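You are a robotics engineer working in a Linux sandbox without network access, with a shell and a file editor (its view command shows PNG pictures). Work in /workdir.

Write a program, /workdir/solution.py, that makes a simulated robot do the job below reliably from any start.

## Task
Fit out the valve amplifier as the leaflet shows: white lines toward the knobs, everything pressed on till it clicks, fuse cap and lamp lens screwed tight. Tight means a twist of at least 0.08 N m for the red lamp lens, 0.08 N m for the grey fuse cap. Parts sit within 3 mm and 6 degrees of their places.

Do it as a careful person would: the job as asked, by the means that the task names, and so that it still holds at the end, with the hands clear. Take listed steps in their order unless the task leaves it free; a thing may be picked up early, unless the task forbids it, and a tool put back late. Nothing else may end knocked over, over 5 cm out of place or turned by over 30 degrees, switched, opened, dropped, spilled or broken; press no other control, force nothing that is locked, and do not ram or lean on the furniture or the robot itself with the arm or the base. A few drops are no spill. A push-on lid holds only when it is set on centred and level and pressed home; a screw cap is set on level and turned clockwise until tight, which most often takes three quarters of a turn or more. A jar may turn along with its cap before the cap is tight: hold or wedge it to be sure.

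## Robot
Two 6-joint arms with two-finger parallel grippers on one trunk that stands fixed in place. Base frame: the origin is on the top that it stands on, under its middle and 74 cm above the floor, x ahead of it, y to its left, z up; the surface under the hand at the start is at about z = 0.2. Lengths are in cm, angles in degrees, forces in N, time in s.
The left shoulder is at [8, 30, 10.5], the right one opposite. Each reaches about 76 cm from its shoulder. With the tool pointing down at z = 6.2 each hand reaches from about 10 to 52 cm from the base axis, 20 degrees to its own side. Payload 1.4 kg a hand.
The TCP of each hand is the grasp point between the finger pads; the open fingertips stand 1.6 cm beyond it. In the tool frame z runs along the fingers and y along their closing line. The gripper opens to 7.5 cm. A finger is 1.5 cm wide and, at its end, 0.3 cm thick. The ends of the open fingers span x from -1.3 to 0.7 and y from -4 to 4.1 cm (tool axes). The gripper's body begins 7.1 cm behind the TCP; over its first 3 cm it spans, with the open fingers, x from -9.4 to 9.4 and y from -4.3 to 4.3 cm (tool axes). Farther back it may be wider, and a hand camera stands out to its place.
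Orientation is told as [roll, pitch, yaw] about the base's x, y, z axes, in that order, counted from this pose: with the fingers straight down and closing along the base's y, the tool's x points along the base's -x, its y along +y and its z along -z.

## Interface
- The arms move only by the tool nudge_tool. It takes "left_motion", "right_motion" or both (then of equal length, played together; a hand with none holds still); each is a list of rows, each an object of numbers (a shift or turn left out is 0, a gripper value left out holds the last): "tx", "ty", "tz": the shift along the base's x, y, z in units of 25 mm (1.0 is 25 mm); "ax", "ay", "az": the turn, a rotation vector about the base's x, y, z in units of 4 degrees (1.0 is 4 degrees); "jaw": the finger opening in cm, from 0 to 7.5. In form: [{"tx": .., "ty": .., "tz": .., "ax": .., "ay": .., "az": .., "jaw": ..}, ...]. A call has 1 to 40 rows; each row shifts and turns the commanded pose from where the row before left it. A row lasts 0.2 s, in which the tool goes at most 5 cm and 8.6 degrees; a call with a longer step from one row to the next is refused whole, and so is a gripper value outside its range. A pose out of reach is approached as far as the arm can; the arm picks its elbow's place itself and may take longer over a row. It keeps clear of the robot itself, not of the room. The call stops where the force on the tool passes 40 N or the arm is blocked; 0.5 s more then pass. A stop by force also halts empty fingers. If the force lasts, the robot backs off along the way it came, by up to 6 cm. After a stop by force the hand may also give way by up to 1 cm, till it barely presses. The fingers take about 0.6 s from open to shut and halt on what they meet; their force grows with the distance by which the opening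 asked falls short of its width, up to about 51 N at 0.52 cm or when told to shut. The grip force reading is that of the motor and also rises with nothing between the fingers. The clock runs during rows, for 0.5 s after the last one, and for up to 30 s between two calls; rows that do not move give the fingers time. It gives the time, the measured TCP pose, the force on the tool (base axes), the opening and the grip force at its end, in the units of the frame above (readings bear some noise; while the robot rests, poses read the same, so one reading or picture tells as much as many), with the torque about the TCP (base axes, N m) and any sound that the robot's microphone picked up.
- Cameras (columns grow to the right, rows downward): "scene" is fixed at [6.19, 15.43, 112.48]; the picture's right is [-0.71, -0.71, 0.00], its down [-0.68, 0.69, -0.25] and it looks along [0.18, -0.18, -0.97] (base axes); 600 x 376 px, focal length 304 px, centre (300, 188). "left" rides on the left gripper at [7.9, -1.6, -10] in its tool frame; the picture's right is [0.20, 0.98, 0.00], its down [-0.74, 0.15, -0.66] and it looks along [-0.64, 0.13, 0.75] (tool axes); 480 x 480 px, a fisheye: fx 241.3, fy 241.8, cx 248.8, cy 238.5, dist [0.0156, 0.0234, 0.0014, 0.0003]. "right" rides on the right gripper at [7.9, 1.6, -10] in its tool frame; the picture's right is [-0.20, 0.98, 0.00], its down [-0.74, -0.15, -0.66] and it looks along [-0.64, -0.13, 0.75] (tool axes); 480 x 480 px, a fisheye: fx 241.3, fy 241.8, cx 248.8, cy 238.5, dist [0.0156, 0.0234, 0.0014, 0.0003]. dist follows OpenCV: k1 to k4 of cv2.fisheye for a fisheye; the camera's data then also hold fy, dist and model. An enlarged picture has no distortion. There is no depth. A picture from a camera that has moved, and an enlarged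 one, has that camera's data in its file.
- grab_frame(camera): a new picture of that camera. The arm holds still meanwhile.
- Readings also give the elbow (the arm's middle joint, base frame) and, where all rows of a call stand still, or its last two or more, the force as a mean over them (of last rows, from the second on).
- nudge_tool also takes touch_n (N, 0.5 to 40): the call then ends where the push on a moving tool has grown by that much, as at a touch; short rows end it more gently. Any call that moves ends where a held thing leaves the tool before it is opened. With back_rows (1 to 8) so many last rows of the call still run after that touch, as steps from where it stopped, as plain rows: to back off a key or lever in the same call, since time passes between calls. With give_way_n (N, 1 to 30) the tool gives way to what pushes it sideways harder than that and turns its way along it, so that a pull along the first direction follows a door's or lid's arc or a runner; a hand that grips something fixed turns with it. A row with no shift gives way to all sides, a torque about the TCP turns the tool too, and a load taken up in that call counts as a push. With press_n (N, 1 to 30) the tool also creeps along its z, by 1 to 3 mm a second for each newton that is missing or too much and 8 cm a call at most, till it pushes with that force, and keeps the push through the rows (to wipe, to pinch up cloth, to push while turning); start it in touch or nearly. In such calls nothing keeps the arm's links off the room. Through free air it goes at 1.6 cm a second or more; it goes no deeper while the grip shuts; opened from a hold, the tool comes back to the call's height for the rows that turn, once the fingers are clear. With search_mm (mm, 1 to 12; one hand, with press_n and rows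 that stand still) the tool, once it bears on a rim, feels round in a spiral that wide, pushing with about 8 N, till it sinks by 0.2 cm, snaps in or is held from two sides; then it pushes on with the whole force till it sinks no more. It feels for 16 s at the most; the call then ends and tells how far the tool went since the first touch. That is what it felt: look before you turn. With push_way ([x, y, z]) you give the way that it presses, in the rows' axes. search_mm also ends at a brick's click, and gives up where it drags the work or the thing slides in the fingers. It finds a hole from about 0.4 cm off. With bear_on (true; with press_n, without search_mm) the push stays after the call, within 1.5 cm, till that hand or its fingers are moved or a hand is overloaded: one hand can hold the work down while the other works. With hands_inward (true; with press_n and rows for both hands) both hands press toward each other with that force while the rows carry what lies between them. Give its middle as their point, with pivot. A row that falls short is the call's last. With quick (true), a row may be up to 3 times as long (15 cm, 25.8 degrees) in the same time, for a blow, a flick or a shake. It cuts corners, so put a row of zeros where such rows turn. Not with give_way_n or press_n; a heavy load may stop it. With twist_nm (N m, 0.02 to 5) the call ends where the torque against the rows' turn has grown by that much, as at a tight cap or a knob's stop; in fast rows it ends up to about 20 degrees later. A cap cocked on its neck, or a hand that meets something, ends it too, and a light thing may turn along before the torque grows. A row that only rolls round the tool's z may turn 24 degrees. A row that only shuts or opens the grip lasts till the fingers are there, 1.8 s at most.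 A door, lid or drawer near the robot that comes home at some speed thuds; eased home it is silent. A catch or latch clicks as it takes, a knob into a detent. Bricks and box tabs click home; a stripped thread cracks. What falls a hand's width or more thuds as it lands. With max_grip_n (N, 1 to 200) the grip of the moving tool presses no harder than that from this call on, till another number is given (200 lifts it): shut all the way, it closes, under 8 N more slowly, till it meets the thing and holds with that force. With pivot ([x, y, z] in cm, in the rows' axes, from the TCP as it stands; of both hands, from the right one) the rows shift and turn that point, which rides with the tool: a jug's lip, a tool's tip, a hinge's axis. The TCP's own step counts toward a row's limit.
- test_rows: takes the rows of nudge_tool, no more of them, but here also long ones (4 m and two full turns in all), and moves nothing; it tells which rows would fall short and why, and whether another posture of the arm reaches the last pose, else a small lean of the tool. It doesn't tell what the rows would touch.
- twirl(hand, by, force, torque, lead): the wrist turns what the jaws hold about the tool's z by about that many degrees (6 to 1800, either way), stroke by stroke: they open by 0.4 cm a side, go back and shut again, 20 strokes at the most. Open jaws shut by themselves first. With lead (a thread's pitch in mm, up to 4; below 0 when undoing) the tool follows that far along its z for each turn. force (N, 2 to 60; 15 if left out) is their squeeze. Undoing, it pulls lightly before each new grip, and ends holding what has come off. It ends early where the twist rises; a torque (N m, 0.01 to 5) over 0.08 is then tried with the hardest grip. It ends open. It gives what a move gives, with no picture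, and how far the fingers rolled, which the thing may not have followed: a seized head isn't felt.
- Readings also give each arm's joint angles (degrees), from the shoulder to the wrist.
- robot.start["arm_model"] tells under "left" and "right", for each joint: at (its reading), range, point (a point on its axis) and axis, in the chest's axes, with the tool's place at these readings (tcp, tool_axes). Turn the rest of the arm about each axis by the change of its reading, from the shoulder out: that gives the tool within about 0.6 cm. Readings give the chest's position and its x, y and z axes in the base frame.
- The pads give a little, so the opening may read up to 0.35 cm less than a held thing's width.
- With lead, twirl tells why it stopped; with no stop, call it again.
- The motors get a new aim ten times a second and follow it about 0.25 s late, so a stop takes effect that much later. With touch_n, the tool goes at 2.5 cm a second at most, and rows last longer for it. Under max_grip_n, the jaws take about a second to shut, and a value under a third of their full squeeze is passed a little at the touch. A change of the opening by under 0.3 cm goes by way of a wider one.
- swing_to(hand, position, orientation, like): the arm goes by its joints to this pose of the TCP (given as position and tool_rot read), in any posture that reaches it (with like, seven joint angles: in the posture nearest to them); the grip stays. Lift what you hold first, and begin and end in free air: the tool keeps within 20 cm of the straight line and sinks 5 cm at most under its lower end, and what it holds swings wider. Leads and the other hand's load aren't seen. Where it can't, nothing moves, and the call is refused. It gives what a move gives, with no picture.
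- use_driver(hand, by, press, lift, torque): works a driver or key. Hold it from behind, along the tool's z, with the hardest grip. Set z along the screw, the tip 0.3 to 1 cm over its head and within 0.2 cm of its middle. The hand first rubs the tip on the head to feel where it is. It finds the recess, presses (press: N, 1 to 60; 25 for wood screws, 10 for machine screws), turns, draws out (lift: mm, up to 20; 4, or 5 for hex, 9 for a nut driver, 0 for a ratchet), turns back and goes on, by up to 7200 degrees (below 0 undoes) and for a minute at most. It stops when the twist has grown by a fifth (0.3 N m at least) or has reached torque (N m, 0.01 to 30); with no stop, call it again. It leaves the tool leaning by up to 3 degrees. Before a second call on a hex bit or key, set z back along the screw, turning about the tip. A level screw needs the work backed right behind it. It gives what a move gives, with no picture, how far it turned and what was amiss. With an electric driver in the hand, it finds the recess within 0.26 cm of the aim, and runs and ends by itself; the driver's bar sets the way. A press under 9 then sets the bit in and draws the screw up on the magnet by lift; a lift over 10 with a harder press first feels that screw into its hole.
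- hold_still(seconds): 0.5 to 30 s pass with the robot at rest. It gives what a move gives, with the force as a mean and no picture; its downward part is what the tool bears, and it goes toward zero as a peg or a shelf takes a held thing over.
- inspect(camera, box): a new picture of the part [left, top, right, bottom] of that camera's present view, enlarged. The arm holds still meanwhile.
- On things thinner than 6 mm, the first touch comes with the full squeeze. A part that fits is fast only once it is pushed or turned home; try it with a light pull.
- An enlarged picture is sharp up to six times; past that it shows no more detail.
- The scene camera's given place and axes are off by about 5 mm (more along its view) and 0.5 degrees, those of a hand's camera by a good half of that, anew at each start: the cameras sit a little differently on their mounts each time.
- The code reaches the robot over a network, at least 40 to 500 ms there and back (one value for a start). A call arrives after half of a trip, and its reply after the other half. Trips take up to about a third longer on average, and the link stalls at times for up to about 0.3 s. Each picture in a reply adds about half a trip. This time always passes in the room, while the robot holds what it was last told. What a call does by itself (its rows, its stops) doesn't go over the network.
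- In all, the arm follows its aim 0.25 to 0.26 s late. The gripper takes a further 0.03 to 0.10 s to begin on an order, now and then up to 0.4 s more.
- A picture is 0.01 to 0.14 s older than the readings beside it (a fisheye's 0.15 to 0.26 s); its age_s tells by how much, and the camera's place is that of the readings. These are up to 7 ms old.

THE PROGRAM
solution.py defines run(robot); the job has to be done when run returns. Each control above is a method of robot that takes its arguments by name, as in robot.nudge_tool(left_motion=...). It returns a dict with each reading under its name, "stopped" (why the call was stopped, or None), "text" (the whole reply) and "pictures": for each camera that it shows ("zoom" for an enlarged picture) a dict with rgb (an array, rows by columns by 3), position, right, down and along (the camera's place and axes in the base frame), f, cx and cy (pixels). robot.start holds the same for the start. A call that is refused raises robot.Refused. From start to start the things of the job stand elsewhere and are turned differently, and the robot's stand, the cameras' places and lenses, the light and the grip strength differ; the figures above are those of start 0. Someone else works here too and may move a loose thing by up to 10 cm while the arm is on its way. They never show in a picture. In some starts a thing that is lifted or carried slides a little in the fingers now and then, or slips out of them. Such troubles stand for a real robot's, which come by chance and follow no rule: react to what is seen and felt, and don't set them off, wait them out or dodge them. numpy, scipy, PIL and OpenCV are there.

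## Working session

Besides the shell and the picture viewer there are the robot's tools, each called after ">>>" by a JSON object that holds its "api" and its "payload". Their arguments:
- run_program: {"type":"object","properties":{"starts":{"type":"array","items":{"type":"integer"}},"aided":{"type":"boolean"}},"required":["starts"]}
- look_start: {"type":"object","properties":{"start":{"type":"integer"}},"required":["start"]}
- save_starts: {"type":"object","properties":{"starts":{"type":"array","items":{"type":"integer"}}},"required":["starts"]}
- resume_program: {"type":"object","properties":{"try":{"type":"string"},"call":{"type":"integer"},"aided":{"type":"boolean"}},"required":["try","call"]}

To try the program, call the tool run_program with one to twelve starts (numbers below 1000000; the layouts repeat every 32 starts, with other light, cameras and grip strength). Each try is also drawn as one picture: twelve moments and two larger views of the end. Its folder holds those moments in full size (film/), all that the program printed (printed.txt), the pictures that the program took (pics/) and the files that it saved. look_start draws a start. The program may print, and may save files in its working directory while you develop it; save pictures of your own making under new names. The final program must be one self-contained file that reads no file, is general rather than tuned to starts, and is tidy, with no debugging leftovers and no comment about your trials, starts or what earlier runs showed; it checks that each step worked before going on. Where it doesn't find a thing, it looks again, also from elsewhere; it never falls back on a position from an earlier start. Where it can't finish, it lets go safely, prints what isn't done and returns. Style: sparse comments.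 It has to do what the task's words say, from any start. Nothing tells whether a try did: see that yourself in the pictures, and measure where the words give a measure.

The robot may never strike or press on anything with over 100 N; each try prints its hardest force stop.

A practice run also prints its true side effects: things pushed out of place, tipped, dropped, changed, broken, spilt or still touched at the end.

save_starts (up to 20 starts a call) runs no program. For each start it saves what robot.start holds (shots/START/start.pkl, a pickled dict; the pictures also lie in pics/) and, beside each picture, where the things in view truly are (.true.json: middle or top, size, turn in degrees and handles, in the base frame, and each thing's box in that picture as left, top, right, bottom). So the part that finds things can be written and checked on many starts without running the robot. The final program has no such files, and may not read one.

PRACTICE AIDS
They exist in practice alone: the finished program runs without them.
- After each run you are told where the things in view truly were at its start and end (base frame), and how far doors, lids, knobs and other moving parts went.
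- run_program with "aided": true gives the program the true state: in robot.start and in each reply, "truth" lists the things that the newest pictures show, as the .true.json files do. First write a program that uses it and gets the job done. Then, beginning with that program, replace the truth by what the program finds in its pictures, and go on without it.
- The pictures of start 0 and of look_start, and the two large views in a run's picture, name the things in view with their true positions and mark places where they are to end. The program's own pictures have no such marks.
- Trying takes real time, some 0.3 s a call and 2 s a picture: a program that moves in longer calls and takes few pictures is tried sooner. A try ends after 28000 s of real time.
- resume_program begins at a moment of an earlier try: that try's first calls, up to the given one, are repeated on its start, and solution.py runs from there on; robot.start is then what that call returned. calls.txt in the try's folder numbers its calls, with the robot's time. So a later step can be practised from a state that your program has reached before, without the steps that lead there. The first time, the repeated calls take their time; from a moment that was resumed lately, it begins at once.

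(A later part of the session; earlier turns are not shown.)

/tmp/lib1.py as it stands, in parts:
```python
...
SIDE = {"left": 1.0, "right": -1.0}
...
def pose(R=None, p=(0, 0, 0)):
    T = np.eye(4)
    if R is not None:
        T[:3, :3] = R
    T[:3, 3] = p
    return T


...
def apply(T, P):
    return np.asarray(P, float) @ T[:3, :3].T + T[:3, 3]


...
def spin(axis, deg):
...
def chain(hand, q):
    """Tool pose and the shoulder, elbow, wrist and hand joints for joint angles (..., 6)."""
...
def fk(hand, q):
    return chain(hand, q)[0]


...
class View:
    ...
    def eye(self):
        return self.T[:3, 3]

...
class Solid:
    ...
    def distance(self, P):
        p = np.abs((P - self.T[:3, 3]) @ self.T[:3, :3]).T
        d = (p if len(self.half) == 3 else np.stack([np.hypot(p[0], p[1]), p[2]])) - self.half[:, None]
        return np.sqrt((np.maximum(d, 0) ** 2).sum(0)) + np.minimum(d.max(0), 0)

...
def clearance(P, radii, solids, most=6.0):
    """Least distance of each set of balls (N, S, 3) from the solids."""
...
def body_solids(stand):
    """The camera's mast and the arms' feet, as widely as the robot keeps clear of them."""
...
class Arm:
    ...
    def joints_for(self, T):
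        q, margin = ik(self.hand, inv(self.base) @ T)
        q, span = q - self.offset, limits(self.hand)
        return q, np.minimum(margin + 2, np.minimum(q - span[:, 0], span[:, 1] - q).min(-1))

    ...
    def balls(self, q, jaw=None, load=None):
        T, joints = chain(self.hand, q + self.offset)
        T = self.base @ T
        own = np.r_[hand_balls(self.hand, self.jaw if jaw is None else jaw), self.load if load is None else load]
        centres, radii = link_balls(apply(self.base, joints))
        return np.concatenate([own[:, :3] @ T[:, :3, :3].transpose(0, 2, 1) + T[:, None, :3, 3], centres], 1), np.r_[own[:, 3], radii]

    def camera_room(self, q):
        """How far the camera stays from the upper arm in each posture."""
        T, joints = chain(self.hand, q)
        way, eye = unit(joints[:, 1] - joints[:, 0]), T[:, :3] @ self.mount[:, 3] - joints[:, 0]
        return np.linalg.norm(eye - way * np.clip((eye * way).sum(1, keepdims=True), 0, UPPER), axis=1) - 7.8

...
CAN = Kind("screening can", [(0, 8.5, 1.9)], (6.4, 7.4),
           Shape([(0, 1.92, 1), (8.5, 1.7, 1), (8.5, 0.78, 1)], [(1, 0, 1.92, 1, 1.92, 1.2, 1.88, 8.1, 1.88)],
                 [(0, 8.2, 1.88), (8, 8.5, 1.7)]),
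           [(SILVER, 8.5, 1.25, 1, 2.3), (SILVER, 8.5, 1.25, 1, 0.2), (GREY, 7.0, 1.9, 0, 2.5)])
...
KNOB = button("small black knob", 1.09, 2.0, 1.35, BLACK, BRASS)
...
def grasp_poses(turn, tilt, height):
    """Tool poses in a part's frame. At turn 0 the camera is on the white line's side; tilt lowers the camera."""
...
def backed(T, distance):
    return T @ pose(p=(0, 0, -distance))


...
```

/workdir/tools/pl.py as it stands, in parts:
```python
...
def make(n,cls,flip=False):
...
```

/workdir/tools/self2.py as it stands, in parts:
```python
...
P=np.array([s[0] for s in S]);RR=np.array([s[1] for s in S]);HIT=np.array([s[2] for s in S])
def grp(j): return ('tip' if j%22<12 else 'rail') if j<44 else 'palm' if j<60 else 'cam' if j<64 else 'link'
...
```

```bash
cd /workdir && cat tools/self2.py | cut -c1-260; for r in 67 38 75 85 77; do grep -B3 -h "would meet" runs/028_start$r/log.txt | grep " pick [a-zA-Z]\|meet" | sed -E 's/TEXT.*can: row [0-9]+//; s/the arm would meet//; s/^\[([0-9]+) [^]]*\]/\1/; s/ +/ /g' | cut -c1-110 | head -8; done; cat exp/r13.py | cut -c1-220 | head -40
```

```text
import sys;sys.path[:0]=['tools']
from sv import *
import re,collections
D=[x for f in sorted(glob.glob('runs/025*/data.pkl')) for x in pickle.load(open(f,'rb'))]
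C=collections.Counter();S=[]
for h,Q,t,gap,oq in D:
    m=re.search(r'\(row (\d+): ([^;]*); short by ([\d.]+)',t);C[m and m.group(2)]+=1
    i=int(m.group(1)) if m else 41
    if i<11: C['early']+=1;continue
    q=(Q[i-1]+Q[i])/2 if m else Q[40];T,J=chain(h,q);hb=hand_balls(h,gap);c,r=link_balls(J)
    S.append((np.r_[apply(T,hb[:,:3]),c],np.r_[hb[:,3],r],bool(m),h,q,m and m.group(2),T))
P=np.array([s[0] for s in S]);RR=np.array([s[1] for s in S]);HIT=np.array([s[2] for s in S])
def grp(j): return ('tip' if j%22<12 else 'rail') if j<44 else 'palm' if j<60 else 'cam' if j<64 else 'link'
def report(body,names):
    d=np.array([s.distance(P.reshape(-1,3)).reshape(RR.shape)-RR for s in body]).transpose(1,0,2);R=collections.defaultdict(list);G=collections.defaultdict(list)
    for e,s in zip(d,S):
        i,j=np.unravel_index(e.argmin(),e.shape);n=names[i]
        if n[-1] in 'LR': n=n[:-1]+('own' if n[-1]==s[3][0].upper() else 'oth')
        (R if s[2] else G)[n,grp(j)].append(e.min())
    for k in sorted(R): print(*k,len(R[k]),np.percentile(R[k],(0,25,50,75,100)).round(1),'ok',len(G[k]),np.round(min(G[k]+[9]),1))
if __name__=='__main__':
    print(C);report(bench_solids(np.eye(4))[-8:],'plateL baseL shL plateR baseR shR foot mast'.split())
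279 pick can[-21.9 -25.4 4.3] right turn100 tilt10 h6.4 jaw+2.4 cost 24.7 RELAY
280 (row 9: the robot's body; short by 0.8 cm and 1.0 degrees)"]
283 pick can[-21.9 -25.4 4.3] right turn100 tilt10 h6.4 jaw+2.4 cost 24.9 RELAY
285 (row 9: the robot's body; short by 1.1 cm and 2.0 degrees)"]
288 pick can[-21.9 -25.4 4.3] right turn100 tilt10 h6.4 jaw+2.4 cost 24.7 RELAY
289 (row 9: the robot's body; short by 1.2 cm and 2.0 degrees)"]
292 pick can[-21.9 -25.4 4.3] right turn100 tilt10 h6.4 jaw+2.4 cost 24.9 RELAY
293 (row 9: the robot's body; short by 1.4 cm and 2.0 degrees)"]
1253 pick k[-21.9 -1.4 1.1] right turn170 tilt-0 h1.4 jaw+2.4 cost 14.5
1255 (row 15: the robot's body; short by 2.8 cm and 6.0 degrees)"]
1261 pick k[-22.0 -1.4 1.1] right turn170 tilt-0 h1.4 jaw+2.4 cost 13.3
1263 (row 16: the robot's body; short by 2.7 cm and 6.0 degrees)"]
1269 pick k[-22.0 -1.5 1.1] right turn170 tilt-0 h1.4 jaw+2.4 cost 14.2
1271 (row 15: the robot's body; short by 2.5 cm and 5.0 degrees)"]
1277 pick k[-22.0 -1.5 1.1] right turn170 tilt-5 h1.7 jaw+2.4 cost 21.4 RELAY
1279 (row 23: the robot's body; short by 1.6 cm and 2.0 degrees)"]
510 pick B[-19.5 35.9 2.1]L-101 left turn70 tilt70 h7.7 jaw+1.3 cost 23.8
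518 (row 1: the robot's body; short by 0.4 cm and 1.0 degrees)"]
525 pick B[-19.6 35.9 2.0]L-101 left turn-10 tilt65 h7.7 jaw+0.7 cost 19.0
531 (row 1: the robot's body; short by 1.3 cm and 4.0 degrees)"]
189 (row 11: the other arm; short by 3.4 cm and 4.0 degrees)']
1089 (row 28: the other arm; short by 1.6 cm and 4.0 degrees)']
def run(robot):
    n=int(os.getcwd().split('start')[-1]);rng=np.random.default_rng(n)
    st=Station(Spy(robot));st.stand_clear();arm=st.arms[n%2];arm.travel([arm.q,RAISED]);arm.wait(2,4.0 if n%4<2 else 7.5);out=[]
    for a in st.arms: a.set_error(np.zeros(18))
    body=bench_solids(np.eye(4))[-8:]
    for k in range(260):
        while True:
            q=rng.uniform((-110,-50,30,-86,-86,-115),(110,90,172,86,86,115),(300,6))
            P,r=arm.balls(q);low=(P[...,2]-r).min(1);c=clearance(P[:,:-7],r[:-7],body,12.)
            ok=(low>0)&((c<1.5)|(k%4==0))&(P[:,0,0]>-5)
            if ok.any(): break
        Q=np.linspace(arm.aim,q[ok][0],200)[np.r_[np.linspace(0,130,12),np.linspace(133,199,29)].astype(int)]
        T=fk(arm.hand,Q);steps=difference(T[:-1],T[1:])/np.repeat([2.5,4.0],3)
        try: r=robot.test_rows(**{arm.hand+'_motion':[dict(zip(("tx","ty","tz","ax","ay","az"),map(float,s))) for s in steps]})
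        except robot.Refused as e: log(e);continue
        out.append((arm.hand,Q,r['text'],arm.gap,st.other(arm).q))
    pickle.dump(out,open('data.pkl','wb'))
```

```bash
cd /workdir && cat > /tmp/t.py <<'EOF'
import sys;sys.path[:0]=['tools']
from hard import *
from self2 import S as PS,P as PP,RR,HIT,grp
N='foot mast L1 L2 L3 shL R1 R2 R3 shR'.split()
for n,k,x,y,turn,tilt,h in ((3,CAN,-21.9,-25.4,100,10,6.4),(6,KNOB,-21.9,-1.4,170,0,1.35)):
    st=make(n,Job);arm=st.arms[1];T=pose(p=(x,y,.1))@grasp_poses(turn,tilt,np.array(h))
    for U in (T,backed(T,k.standoff)):
        q,m=arm.joints_for(U);P,r=arm.balls(q[None],2*k.radius+2.4);d=np.array([s.distance(P[0])-r for s in st.body]);i,j=np.unravel_index(d.argmin(),d.shape)
        J=chain('right',q)[1];cam=apply(fk('right',q),(8.5,1.7,-10.9))-J[0];A=spin(2,q[0])@spin(1,q[1])
        print(n,q.round(),'body %.1f'%d.min(),N[i],grp(j),'camroom',arm.camera_room(q[None]).round(1),'cam in upper arm frame',(cam@A).round(1))
body=body_solids(np.eye(4));c=clearance(PP,RR[0],body,9.);o=[]
for s,e in zip(PS,c):
    h,q=s[3],s[4];T,J=chain(h,q);cam=(apply(T,(8.5,-1.7*SIDE[h],-10.9))-J[0])@(spin(2,q[0])@spin(1,q[1]))
    if s[2] and e>1.3 and 'body' in s[5] or np.hypot(*cam[:2])<11 and cam[2]>0: o.append('%s%.1f%s'%('HIT' if s[2] else 'ok',e,str(cam.round().astype(int)).replace('  ',' ')))
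print(len(PS),*sorted(o))
EOF
python3 /tmp/t.py; rm -f /tmp/m.png; python3 - <<'EOF'
import cv2
a=cv2.imread('/workdir/runs/028_start64/pics/008_zoom.png');print(a.shape)
import glob
F=sorted(glob.glob('/workdir/runs/028_start64/pics/*scene.png'))
I=[cv2.resize(cv2.imread(f)[100:376,130:430],None,fx=1.5,fy=1.5) for f in F[:4:1]]
cv2.imwrite('/tmp/m.png',cv2.hconcat([I[0],I[2],I[3]]))
EOF
```

```text
3 [-51. -40. 141.  70.  -5. -29.] body 0.3 R3 tip camroom [0.1] cam in upper arm frame [4.1 7.2 4.7]
3 [-49. -40. 130.  81.  -5. -31.] body 0.9 shR rail camroom [1.9] cam in upper arm frame [6.7 7.5 8.5]
6 [ 26. -32. 150.  61.  -0. -36.] body -0.2 shR palm camroom [0.9] cam in upper arm frame [2.3 8.9 1.9]
6 [ 26. -34. 144.  70.  -0. -36.] body -0.2 shR palm camroom [1.6] cam in upper arm frame [4.2 8.9 4.6]
2323 HIT-0.0[5 9 6] HIT-0.1[ 6 8 12] HIT-0.1[10 3 10] HIT-0.1[6 9 7] HIT-0.2[ 9 -2 7] HIT-0.3[ 4 10 2] HIT-0.3[ 5 9 11] HIT-0.3[ 6 -8 9] HIT-0.3[ 6 -9 3] HIT-0.4[ 6 -7 9] HIT-0.4[ 6 -8 10] HIT-0.5[5 9 3] HIT-0.5[7 8 8] HIT-0.6[ 4 10 8] HIT-0.6[10 -4 6] HIT-0.7[ 2 -10  4] HIT-0.8[ 4 -9 1] HIT-0.8[6 9 3] HIT-0.9[ 5 -9 7] HIT-1.1[4 9 7] HIT-1.2[7 7 4] HIT-1.3[ 3 -10  9] HIT-1.3[ 5 -9 10] HIT-1.3[4 9 3] HIT-1.6[ 4 8 11] HIT0.0[5 9 8] HIT0.1[ 5 -9 4] HIT0.1[5 9 2] HIT0.1[6 8 8] HIT0.1[6 9 6] HIT0.3[ 6 -7 11] HIT0.3[ 6 8 11] HIT0.3[10 -2 4] HIT0.3[10 0 12] HIT0.4[ 6 8 12] HIT0.5[ 5 -9 4] HIT0.5[ 7 8 10] HIT0.5[5 8 8] HIT0.6[ 4 -8 7] HIT0.6[5 9 8] HIT0.8[ 5 10 2] HIT0.9[ 4 -10  2] HIT0.9[ 4 -9 1] HIT0.9[ 7 -7 9] HIT1.3[ 1 -5 -7] HIT1.3[ 5 -9 4] HIT1.3[ 7 -10  9] HIT1.3[15 -2 2] HIT1.4[ 11 -11  0] HIT1.4[ 7 7 -4] HIT1.4[12 11 10] HIT1.5[ 8 -6 9] HIT1.7[ 19 -14  4] HIT1.9[ 18 -13 12] HIT2.5[21 13 11] ok-0.1[ 5 -9 1] ok-0.1[ 6 -8 1] ok-0.2[ 6 -9 5] ok-0.3[ 5 -9 4] ok-0.3[ 9 -3 2]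 ok-0.3[5 9 5] ok-0.5[ 4 -8 12] ok-0.5[ 5 -8 9] ok-0.5[5 9 3] ok-0.6[ 3 -9 7] ok-0.6[11 -2 3] ok-0.7[5 9 7] ok-0.8[ 6 -8 9] ok-0.8[2 9 8] ok-0.9[ 4 9 10] ok-1.0[4 8 2] ok-1.1[4 8 7] ok0.1[ 5 10 4] ok0.1[ 6 -9 9] ok0.2[ 4 -9 3] ok0.2[ 5 -8 6] ok0.2[4 9 8] ok0.2[5 8 2] ok0.3[ 4 -9 8] ok0.3[ 5 -10  6] ok0.3[ 5 -9 3] ok0.3[ 6 -8 2] ok0.3[ 7 -9 1] ok0.3[ 9 5 11] ok0.3[5 9 3] ok0.3[6 8 7] ok0.4[ 5 -9 10] ok0.4[ 6 -9 7] ok0.4[ 9 1 12] ok0.5[ 6 8 11] ok0.5[10 0 5] ok0.5[5 8 7] ok0.5[9 4 3] ok0.6[ 2 -10  1] ok0.7[ 5 -9 2] ok0.7[ 9 -2 1] ok0.7[6 9 6] ok0.8[ 5 10 2] ok0.8[ 6 9 10] ok0.9[ 5 -8 4] ok0.9[ 6 -9 2] ok0.9[5 8 3] ok1.0[ 4 -9 6] ok1.0[ 5 -10  4] ok1.0[ 5 -8 3] ok1.0[ 5 -8 3] ok1.0[ 6 -9 6] ok1.0[ 7 -3 0] ok1.0[5 7 4] ok1.0[6 7 1] ok1.1[ 5 -7 10] ok1.1[ 5 -8 4] ok1.1[ 6 -7 1] ok1.1[6 9 5] ok1.2[ 6 -9 7] ok1.2[ 7 -6 3] ok1.2[ 8 -1 3] ok1.2[5 7 9] ok1.2[5 9 3] ok1.2[9 1 7] ok1.2[9 5 4] ok1.3[ 6 -8 4] ok1.3[4 9 3] ok1.3[9 0 3] ok1.4[6 8 7] ok1.6[9 5 3] ok2.1[ 9 -2 1] ok2.2[ 8 -6 3] ok2.6[ 9 -5 13] ok2.7[8 7 3] ok3.3[10 3 6] ok3.6[10 4 5] ok4.0[ 8 -5 8]
(376, 600, 3)
```

View /tmp/m.png

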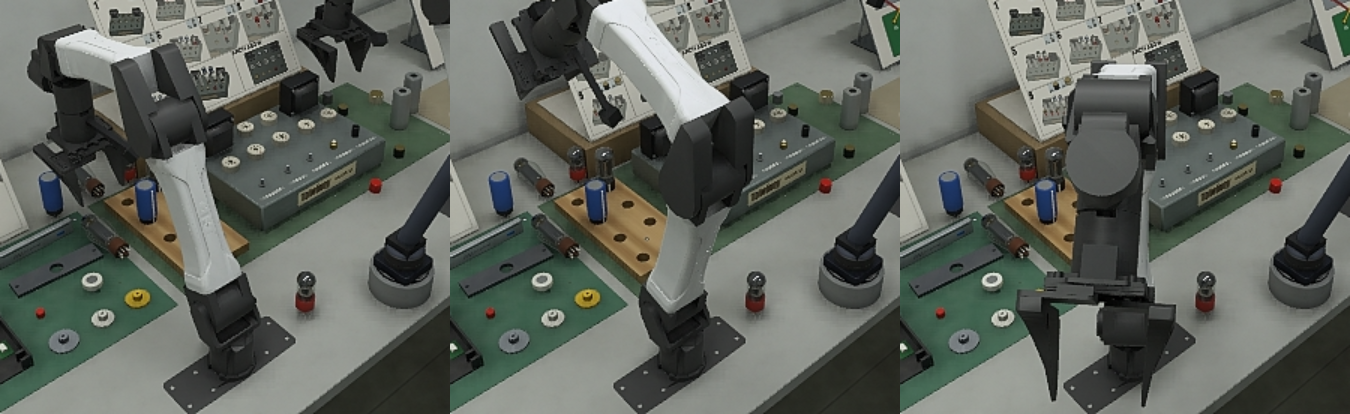

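```bash
cd /workdir; ls; wc -l src/*.py; cat mk.sh; cat src/kin.py src/cam.py src/bench.py
```

```text
exp
mk.sh
pics
runs
shots
solution.py
src
start0
tools
   279 src/arm.py
    86 src/bench.py
    75 src/berths.py
    93 src/cam.py
   170 src/find.py
   427 src/job.py
   119 src/kin.py
    92 src/parts.py
   207 src/plan.py
   132 src/room.py
    68 src/route.py
   114 src/scout.py
   155 src/shape.py
   195 src/station.py
  2212 total
cd /workdir; cat src/kin.py src/cam.py src/bench.py src/room.py src/shape.py src/arm.py src/route.py src/parts.py src/berths.py src/find.py src/station.py src/plan.py src/scout.py src/job.py > /tmp/core.py
cat /tmp/core.py exp/shapes0.py exp/dev.py exp/dev2.py > /tmp/lib1.py
cat /tmp/lib1.py $1 > solution.py; python3 -c "import ast;ast.parse(open('solution.py').read())"
import copy
import math
import re
import numpy as np
import cv2
from scipy.linalg import block_diag
from scipy.optimize import least_squares
from scipy.spatial.transform import Rotation

UP = np.array([0.0, 0.0, 1.0])
TOOL_DOWN = np.diag([-1.0, 1.0, -1.0])
SIDE = {"left": 1.0, "right": -1.0}
UPPER, FORE, WRIST, ELBOW_KINK = 26.39, 25.23, 7.39, 13.78
HAND = np.array([4.40, 0.0, 16.63])
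SHOULDER_X, SHOULDER_Y, SHOULDER_Z, SHOULDER_OUT = 6.0, 30.0, 10.5, 2.0


def unit(v):
    v = np.asarray(v, float)
    return v / (np.linalg.norm(v, axis=-1, keepdims=True) + 1e-12)


def rot(v):
    """Rotation matrix of a rotation vector in degrees."""
    return Rotation.from_rotvec(np.radians(v)).as_matrix()


def rotvec(R):
    return np.degrees(Rotation.from_matrix(R).as_rotvec())


def pose(R=None, p=(0, 0, 0)):
    T = np.eye(4)
    if R is not None:
        T[:3, :3] = R
    T[:3, 3] = p
    return T


def inv(T):
    return pose(T[:3, :3].T, -T[:3, :3].T @ T[:3, 3])


def apply(T, P):
    return np.asarray(P, float) @ T[:3, :3].T + T[:3, 3]


def limits(hand):
    turn = (-173, 148) if hand == "left" else (-148, 173)
    return np.array([turn, (-88, 118), (2, 175), (-88, 88), (-88, 88), (-118, 118)], float)


def from_reading(hand, j):
    s = SIDE[hand]
    return np.array([-s * j[0], j[1], j[3], j[4], s * (j[5] - 90), s * j[6]])


def to_reading(hand, q):
    s = SIDE[hand]
    return [float(v) for v in (-s * q[0], q[1], 0, q[2], q[3], 90 + s * q[4], s * q[5])]


def spin(axis, deg):
    a = np.radians(deg)
    c, s = np.cos(a), np.sin(a)
    R = np.zeros(np.shape(a) + (3, 3))
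    i, j = (axis + 1) % 3, (axis + 2) % 3
    R[..., axis, axis] = 1
    R[..., i, i] = R[..., j, j] = c
    R[..., j, i], R[..., i, j] = s, -s
    return R


def chain(hand, q):
    """Tool pose and the shoulder, elbow, wrist and hand joints for joint angles (..., 6)."""
    q = np.asarray(q, float)
    A = spin(2, q[..., 0])
    shoulder = np.array([SHOULDER_X, SIDE[hand] * SHOULDER_Y, SHOULDER_Z]) + SHOULDER_OUT * A[..., 0]
    elbow = shoulder + UPPER * (A @ spin(1, q[..., 1]))[..., 2]
    wrist = elbow + FORE * (A @ spin(1, q[..., 1] + q[..., 2] - ELBOW_KINK))[..., 2]
    B = A @ spin(1, q[..., 1] + q[..., 2] + q[..., 3] - 180)
    knuckle = wrist - WRIST * B[..., 2]
    R = B @ spin(0, q[..., 4]) @ spin(2, q[..., 5]) @ TOOL_DOWN
    T = np.zeros(q.shape[:-1] + (4, 4))
    T[..., :3, :3], T[..., :3, 3], T[..., 3, 3] = R, knuckle + R @ HAND, 1
    return T, np.stack([shoulder, elbow, wrist, knuckle], -2)


def fk(hand, q):
    return chain(hand, q)[0]


def ik(hand, T):
    """Joint angles for tool poses (..., 4, 4) and the margin to the nearest joint limit."""
    R, p = T[..., :3, :3], T[..., :3, 3]
    k = p - R @ HAND - np.array([SHOULDER_X, SIDE[hand] * SHOULDER_Y, SHOULDER_Z])
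    a = np.degrees(np.arctan2(k[..., 1], k[..., 0]))
    M = spin(2, -a) @ R @ TOOL_DOWN
    side = np.degrees(np.arcsin(np.clip(-M[..., 1, 2], -1, 1)))
    pitch = np.arctan2(M[..., 0, 2], M[..., 2, 2])
    roll = np.degrees(np.arctan2(M[..., 1, 0], M[..., 1, 1]))
    r = np.hypot(k[..., 0], k[..., 1]) - SHOULDER_OUT + WRIST * np.sin(pitch)
    z = k[..., 2] + WRIST * np.cos(pitch)
    c = (r * r + z * z - UPPER ** 2 - FORE ** 2) / (2 * UPPER * FORE)
    bend = np.arccos(np.clip(c, -1, 1))
    q1 = np.degrees(np.arctan2(r, z) - np.arctan2(FORE * np.sin(bend), UPPER + FORE * np.cos(bend)))
    q2 = np.degrees(bend) + ELBOW_KINK
    q = np.stack([a, q1, q2, np.degrees(pitch) + 180 - q1 - q2, side, roll], -1)
    lim = limits(hand)
    margin = np.minimum(q - lim[:, 0], lim[:, 1] - q).min(-1)
    margin = np.minimum(margin, np.where(c < 1, np.degrees(bend) - 15, -15 - 100 * (c - 1)))
    return q, margin


def jacobian(hand, q, point=(0, 0, 0)):
    """Shift (cm) of a tool point and turn (degrees) per degree of each joint."""
    T = fk(hand, q + np.r_[np.eye(6), -np.eye(6)] * 0.05)
    p = T[:, :3, :3] @ np.asarray(point, float) + T[:, :3, 3]
    return np.r_[(p[:6] - p[6:]).T, rotvec(T[:6, :3, :3] @ T[6:, :3, :3].transpose(0, 2, 1)).T] * 10


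class View:
    """A picture with its lens and the pose of its camera."""

    def __init__(self, pic, T=None):
        self.rgb = pic["rgb"]
        self.f = np.array([pic["f"], pic.get("fy", pic["f"])], float)
        self.c = np.array([pic["cx"], pic["cy"]], float) - 0.5
        self.dist = np.array(pic["dist"], float) if pic.get("model") == "fisheye" else None
        u, _, vt = np.linalg.svd(np.c_[pic["right"], pic["down"], pic["along"]])
        self.told = pose(u @ vt, pic["position"])
        self.T = self.told if T is None else T
        self.screens, self.doubt = [], 0.3

    @property
    def eye(self):
        return self.T[:3, 3]

    def bend(self, th):
        return th * (1 + np.polyval(np.r_[self.dist[::-1], 0], th * th))

    def project(self, P, T=None):
        T = (self.T if T is None else T).astype(P.dtype)
        p = (P - T[:3, 3]) @ T[:3, :3]
        if self.dist is None:
            return self.c.astype(P.dtype) + p[..., :2] * (float(self.f[0]) / np.maximum(p[..., 2:], 1e-3))
        r = np.hypot(p[..., :1], p[..., 1:2]) + 1e-9
        return self.c + self.f * p[..., :2] * self.bend(np.arctan2(r, p[..., 2:])) / r

    def ray(self, uv):
        m = (np.asarray(uv, float) - self.c) / self.f
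        if self.dist is None:
            d = unit(np.concatenate([m, np.ones_like(m[..., :1])], -1))
        else:
            r = np.linalg.norm(m, axis=-1, keepdims=True) + 1e-9
            grid = np.linspace(0, 1.7, 400)
            th = np.interp(r, self.bend(grid), grid)
            d = np.concatenate([m / r * np.sin(th), np.cos(th)], -1)
        return d @ self.T[:3, :3].T

    def on_plane(self, uv, z):
        d = self.ray(uv)
        return self.eye + d * (z - self.eye[2]) / d[..., 2:]

    def inside(self, uv, edge=1):
        h, w = self.rgb.shape[:2]
        ok = (uv[..., 0] >= edge) & (uv[..., 0] <= w - 1 - edge) & (uv[..., 1] >= edge) & (uv[..., 1] <= h - 1 - edge)
        if self.dist is not None:
            ok &= np.linalg.norm((uv - self.c) / self.f, axis=-1) < 1.08
        return ok

    def read(self, uv, image=None):
        image = self.rgb if image is None else image
        flat = np.clip(uv, -1e4, 1e4).reshape(-1, 2).astype(np.float32)
        n = len(flat)
        grid = np.resize(flat, (max(1, -(-n // 512)), 512, 2))
        out = cv2.remap(image, grid, None, cv2.INTER_LINEAR, borderMode=cv2.BORDER_REPLICATE)
        return out.reshape((-1,) + image.shape[2:])[:n].reshape(uv.shape[:-1] + image.shape[2:])

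    def scale(self, place):
        """Pixels to a centimetre at a place."""
        far = np.linalg.norm(place - self.eye, axis=-1)
        return self.f[0] / (far if self.dist is not None else np.maximum((place - self.eye) @ self.T[:3, 2], 0.6 * far))

    def patch(self, place, half, scale):
        """A small picture about a place, as if the camera had been turned to it."""
        view, size = copy.copy(self), round(half * scale)
        view.T, view.dist = pose(frame(place - self.eye), self.eye), None
        view.f, view.c = np.full(2, scale * np.linalg.norm(place - self.eye)), np.full(2, float(size))
        pixels = np.stack(np.meshgrid(*[np.arange(2.0 * size + 1)] * 2), -1)
        view.rgb = self.tones(self.project(self.eye + view.ray(pixels)), 0.4 * self.scale(place) / scale) - 12
        return view

    def tones(self, uv, blur):
        """Colours at pixels, blurred by so many pixels and with their black lifted."""
        blur, size = max(blur, 0.7), np.array(self.rgb.shape[1::-1])
        low = np.clip(uv.reshape(-1, 2).min(0) - 3 * blur - 1, 0, size - 2).astype(int)
        high = np.clip(uv.reshape(-1, 2).max(0) + 3 * blur + 3, low + 2, size).astype(int)
        patch = self.rgb[low[1]:high[1], low[0]:high[0]].astype(np.float32)
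        return self.read(uv - low, cv2.GaussianBlur(patch, (0, 0), blur)) + 12

    def sees(self, P):
        """Which points lie in the picture with none of the known solids before them."""
        flat = P.reshape(-1, 3)
        ok = self.inside(self.project(flat), 3)
        ok[ok] = in_sight(flat[ok], self.eye, self.screens)
        return ok.reshape(P.shape[:-1])


def nudged(T, x):
    """T shifted by x[:3] (cm) and turned about its own origin by x[3:] (degrees), in world axes."""
    return pose(rot(x[3:6]) @ T[:3, :3], T[:3, 3] + x[:3])


# All places are told in the bench frame: on the table under the middle of the chassis, knobs toward -x.
MAT, DECK, SOCKET_TOP, RACK_TOP = 0.2, 6.25, 7.75, 2.0
SOCKETS = np.array([(x, y, SOCKET_TOP) for x, y in
                    ((0.8, 12.6), (0.8, 6.6), (0.8, 0.2), (0.8, -6.4), (0.8, -12.6), (7.8, 3.0), (7.8, -3.0))])
FRONT = np.array([(-6.8, y, DECK) for y in (11.8, 5.65, 0.0, -6.2, -12.2)])
RACK_HOLES = np.array([(x, y, RACK_TOP) for x in (-9.6, -3.2, 3.2, 9.6) for y in (23.0, 29.4)][1:])
GAP = 13.65  # x of the gap between the chassis and the leaflet's stand
FUSE_HOLE = pose(p=(-9.6, 23.0, MAT))  # the rack's narrow hole


def lattice(centre, half, step):
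    """A level grid of points; rows run along x, columns along y."""
    gx, gy = (np.arange(-round(h / step), round(h / step) + 1) * step for h in np.broadcast_to(half, 2))
    return np.stack(np.meshgrid(gx, gy, [0.0], indexing="ij"), -1)[:, :, 0] + centre


def peak(score):
    """Offset of a map's highest point from the map's middle, in cells, and its height."""
    at = np.array(np.unravel_index(score.argmax(), score.shape))
    fine = np.zeros(2)
    if (at > 0).all() and (at < np.array(score.shape) - 1).all():
        for k, line in enumerate((score[at[0] - 1:at[0] + 2, at[1]], score[at[0], at[1] - 1:at[1] + 2])):
            fine[k] = 0.5 * (line[0] - line[2]) / (line[0] - 2 * line[1] + line[2] - 1e-9)
    return at + fine - (np.array(score.shape) - 1) / 2, float(score.max())


def draw_socket():
    x, y, _ = np.moveaxis(lattice(0, 2.2, 0.02), -1, 0)
    r = np.hypot(x, y)
    face = np.where(r < 1.6, 1.0, 0.55)
    for a in np.radians(22.5 + 45 * np.arange(8)):
        face[np.hypot(x - 0.875 * np.cos(a), y - 0.875 * np.sin(a)) < 0.16] = 0.25
    face[(r < 0.43) | ((x < 0) & (x > -0.68) & (abs(y) < 0.16))] = 0.28
    face[(x < -1.12) & (x > -1.48) & (abs(y) < 0.1)] = 0.3
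    return face.astype(np.float32)


SOCKET_FACE = draw_socket()


def match_socket(view, place, reach, step, half):
    """Pixel of the empty socket nearest to a place, and how well it matches."""
    blur = max(0.6 * step, 0.9 * np.linalg.norm(place - view.eye) / view.f[0])
    cells = (lattice(0, half, step) / 0.02 + 110).astype(np.float32)
    face = cv2.remap(cv2.GaussianBlur(SOCKET_FACE, (0, 0), blur / 0.02), cells[..., 1], cells[..., 0], cv2.INTER_LINEAR)
    seen = view.read(view.project(lattice(place, round(half / step) * step + reach, step)))[..., 1].astype(np.float32)
    off, score = peak(cv2.matchTemplate(seen, face, cv2.TM_CCOEFF_NORMED))
    uv = view.project(place + np.r_[off * step, 0])
    return uv, score * view.inside(uv, 1.2 * view.f[0] / np.linalg.norm(place - view.eye))


def sight_sockets(view, places, reach, doubt):
    """Corrects the view's pose by the empty sockets; gives those found and their pixels."""
    first = view.T
    for reach, step, half, least in ((reach, 0.1, 2.0, 0.6), (0.8, 0.1, 1.8, 0.7), (0.25, 0.05, 1.15, 0.8)):
        uv, score = map(np.array, zip(*(match_socket(view, p, reach, step, half) for p in places)))
        ok = score > least
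        if ok.sum() < 4:
            view.T = first
            return None
        pixel = step * view.f[0] / np.linalg.norm(places.mean(0) - view.eye) * min(1.0, reach / 2)
        fit = least_squares(lambda x: np.r_[(view.project(places[ok], nudged(first, x)) - uv[ok]).ravel() / pixel,
                                            x / np.repeat(doubt, 3)], np.zeros(6), loss="soft_l1")
        view.T = nudged(first, fit.x)
    ok[ok] = np.abs(fit.fun[:-6]).reshape(-1, 2).max(1) < 10
    return (places[ok], uv[ok]) if ok.sum() >= 4 else None


def guess_chassis(view):
    """Likely chassis poses in the frame of the view's pose, best first, from the pattern of pale sockets."""
    step, middle = 0.3, view.on_plane(view.c, SOCKET_TOP)
    grid = lattice(middle, 66, step)
    uv = view.project(grid)
    grey = np.log(view.read(uv)[..., :2].mean(-1) + 10).astype(np.float32)
    r = np.linalg.norm(lattice(0, 2.7, step), axis=-1)
    disc, ring = r < 1.5, (r > 2.0) & (r < 2.7)
    spot = np.clip(cv2.filter2D(grey, -1, disc / disc.sum() - ring / ring.sum()), -0.1, 0.2) * view.inside(uv)
    found = []
    for turn in range(-60, 61, 3):
        shifts = np.round(SOCKETS @ spin(2, turn).T / step).astype(int)
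        total = sum(np.roll(spot, -s[:2], (0, 1)) for s in shifts)
        off, score = peak(cv2.GaussianBlur(total, (0, 0), 1))
        found.append((score, pose(spin(2, turn), np.r_[middle[:2] + off * step, 0])))
    return [T for _, T in sorted(found, key=lambda f: -f[0])]
```

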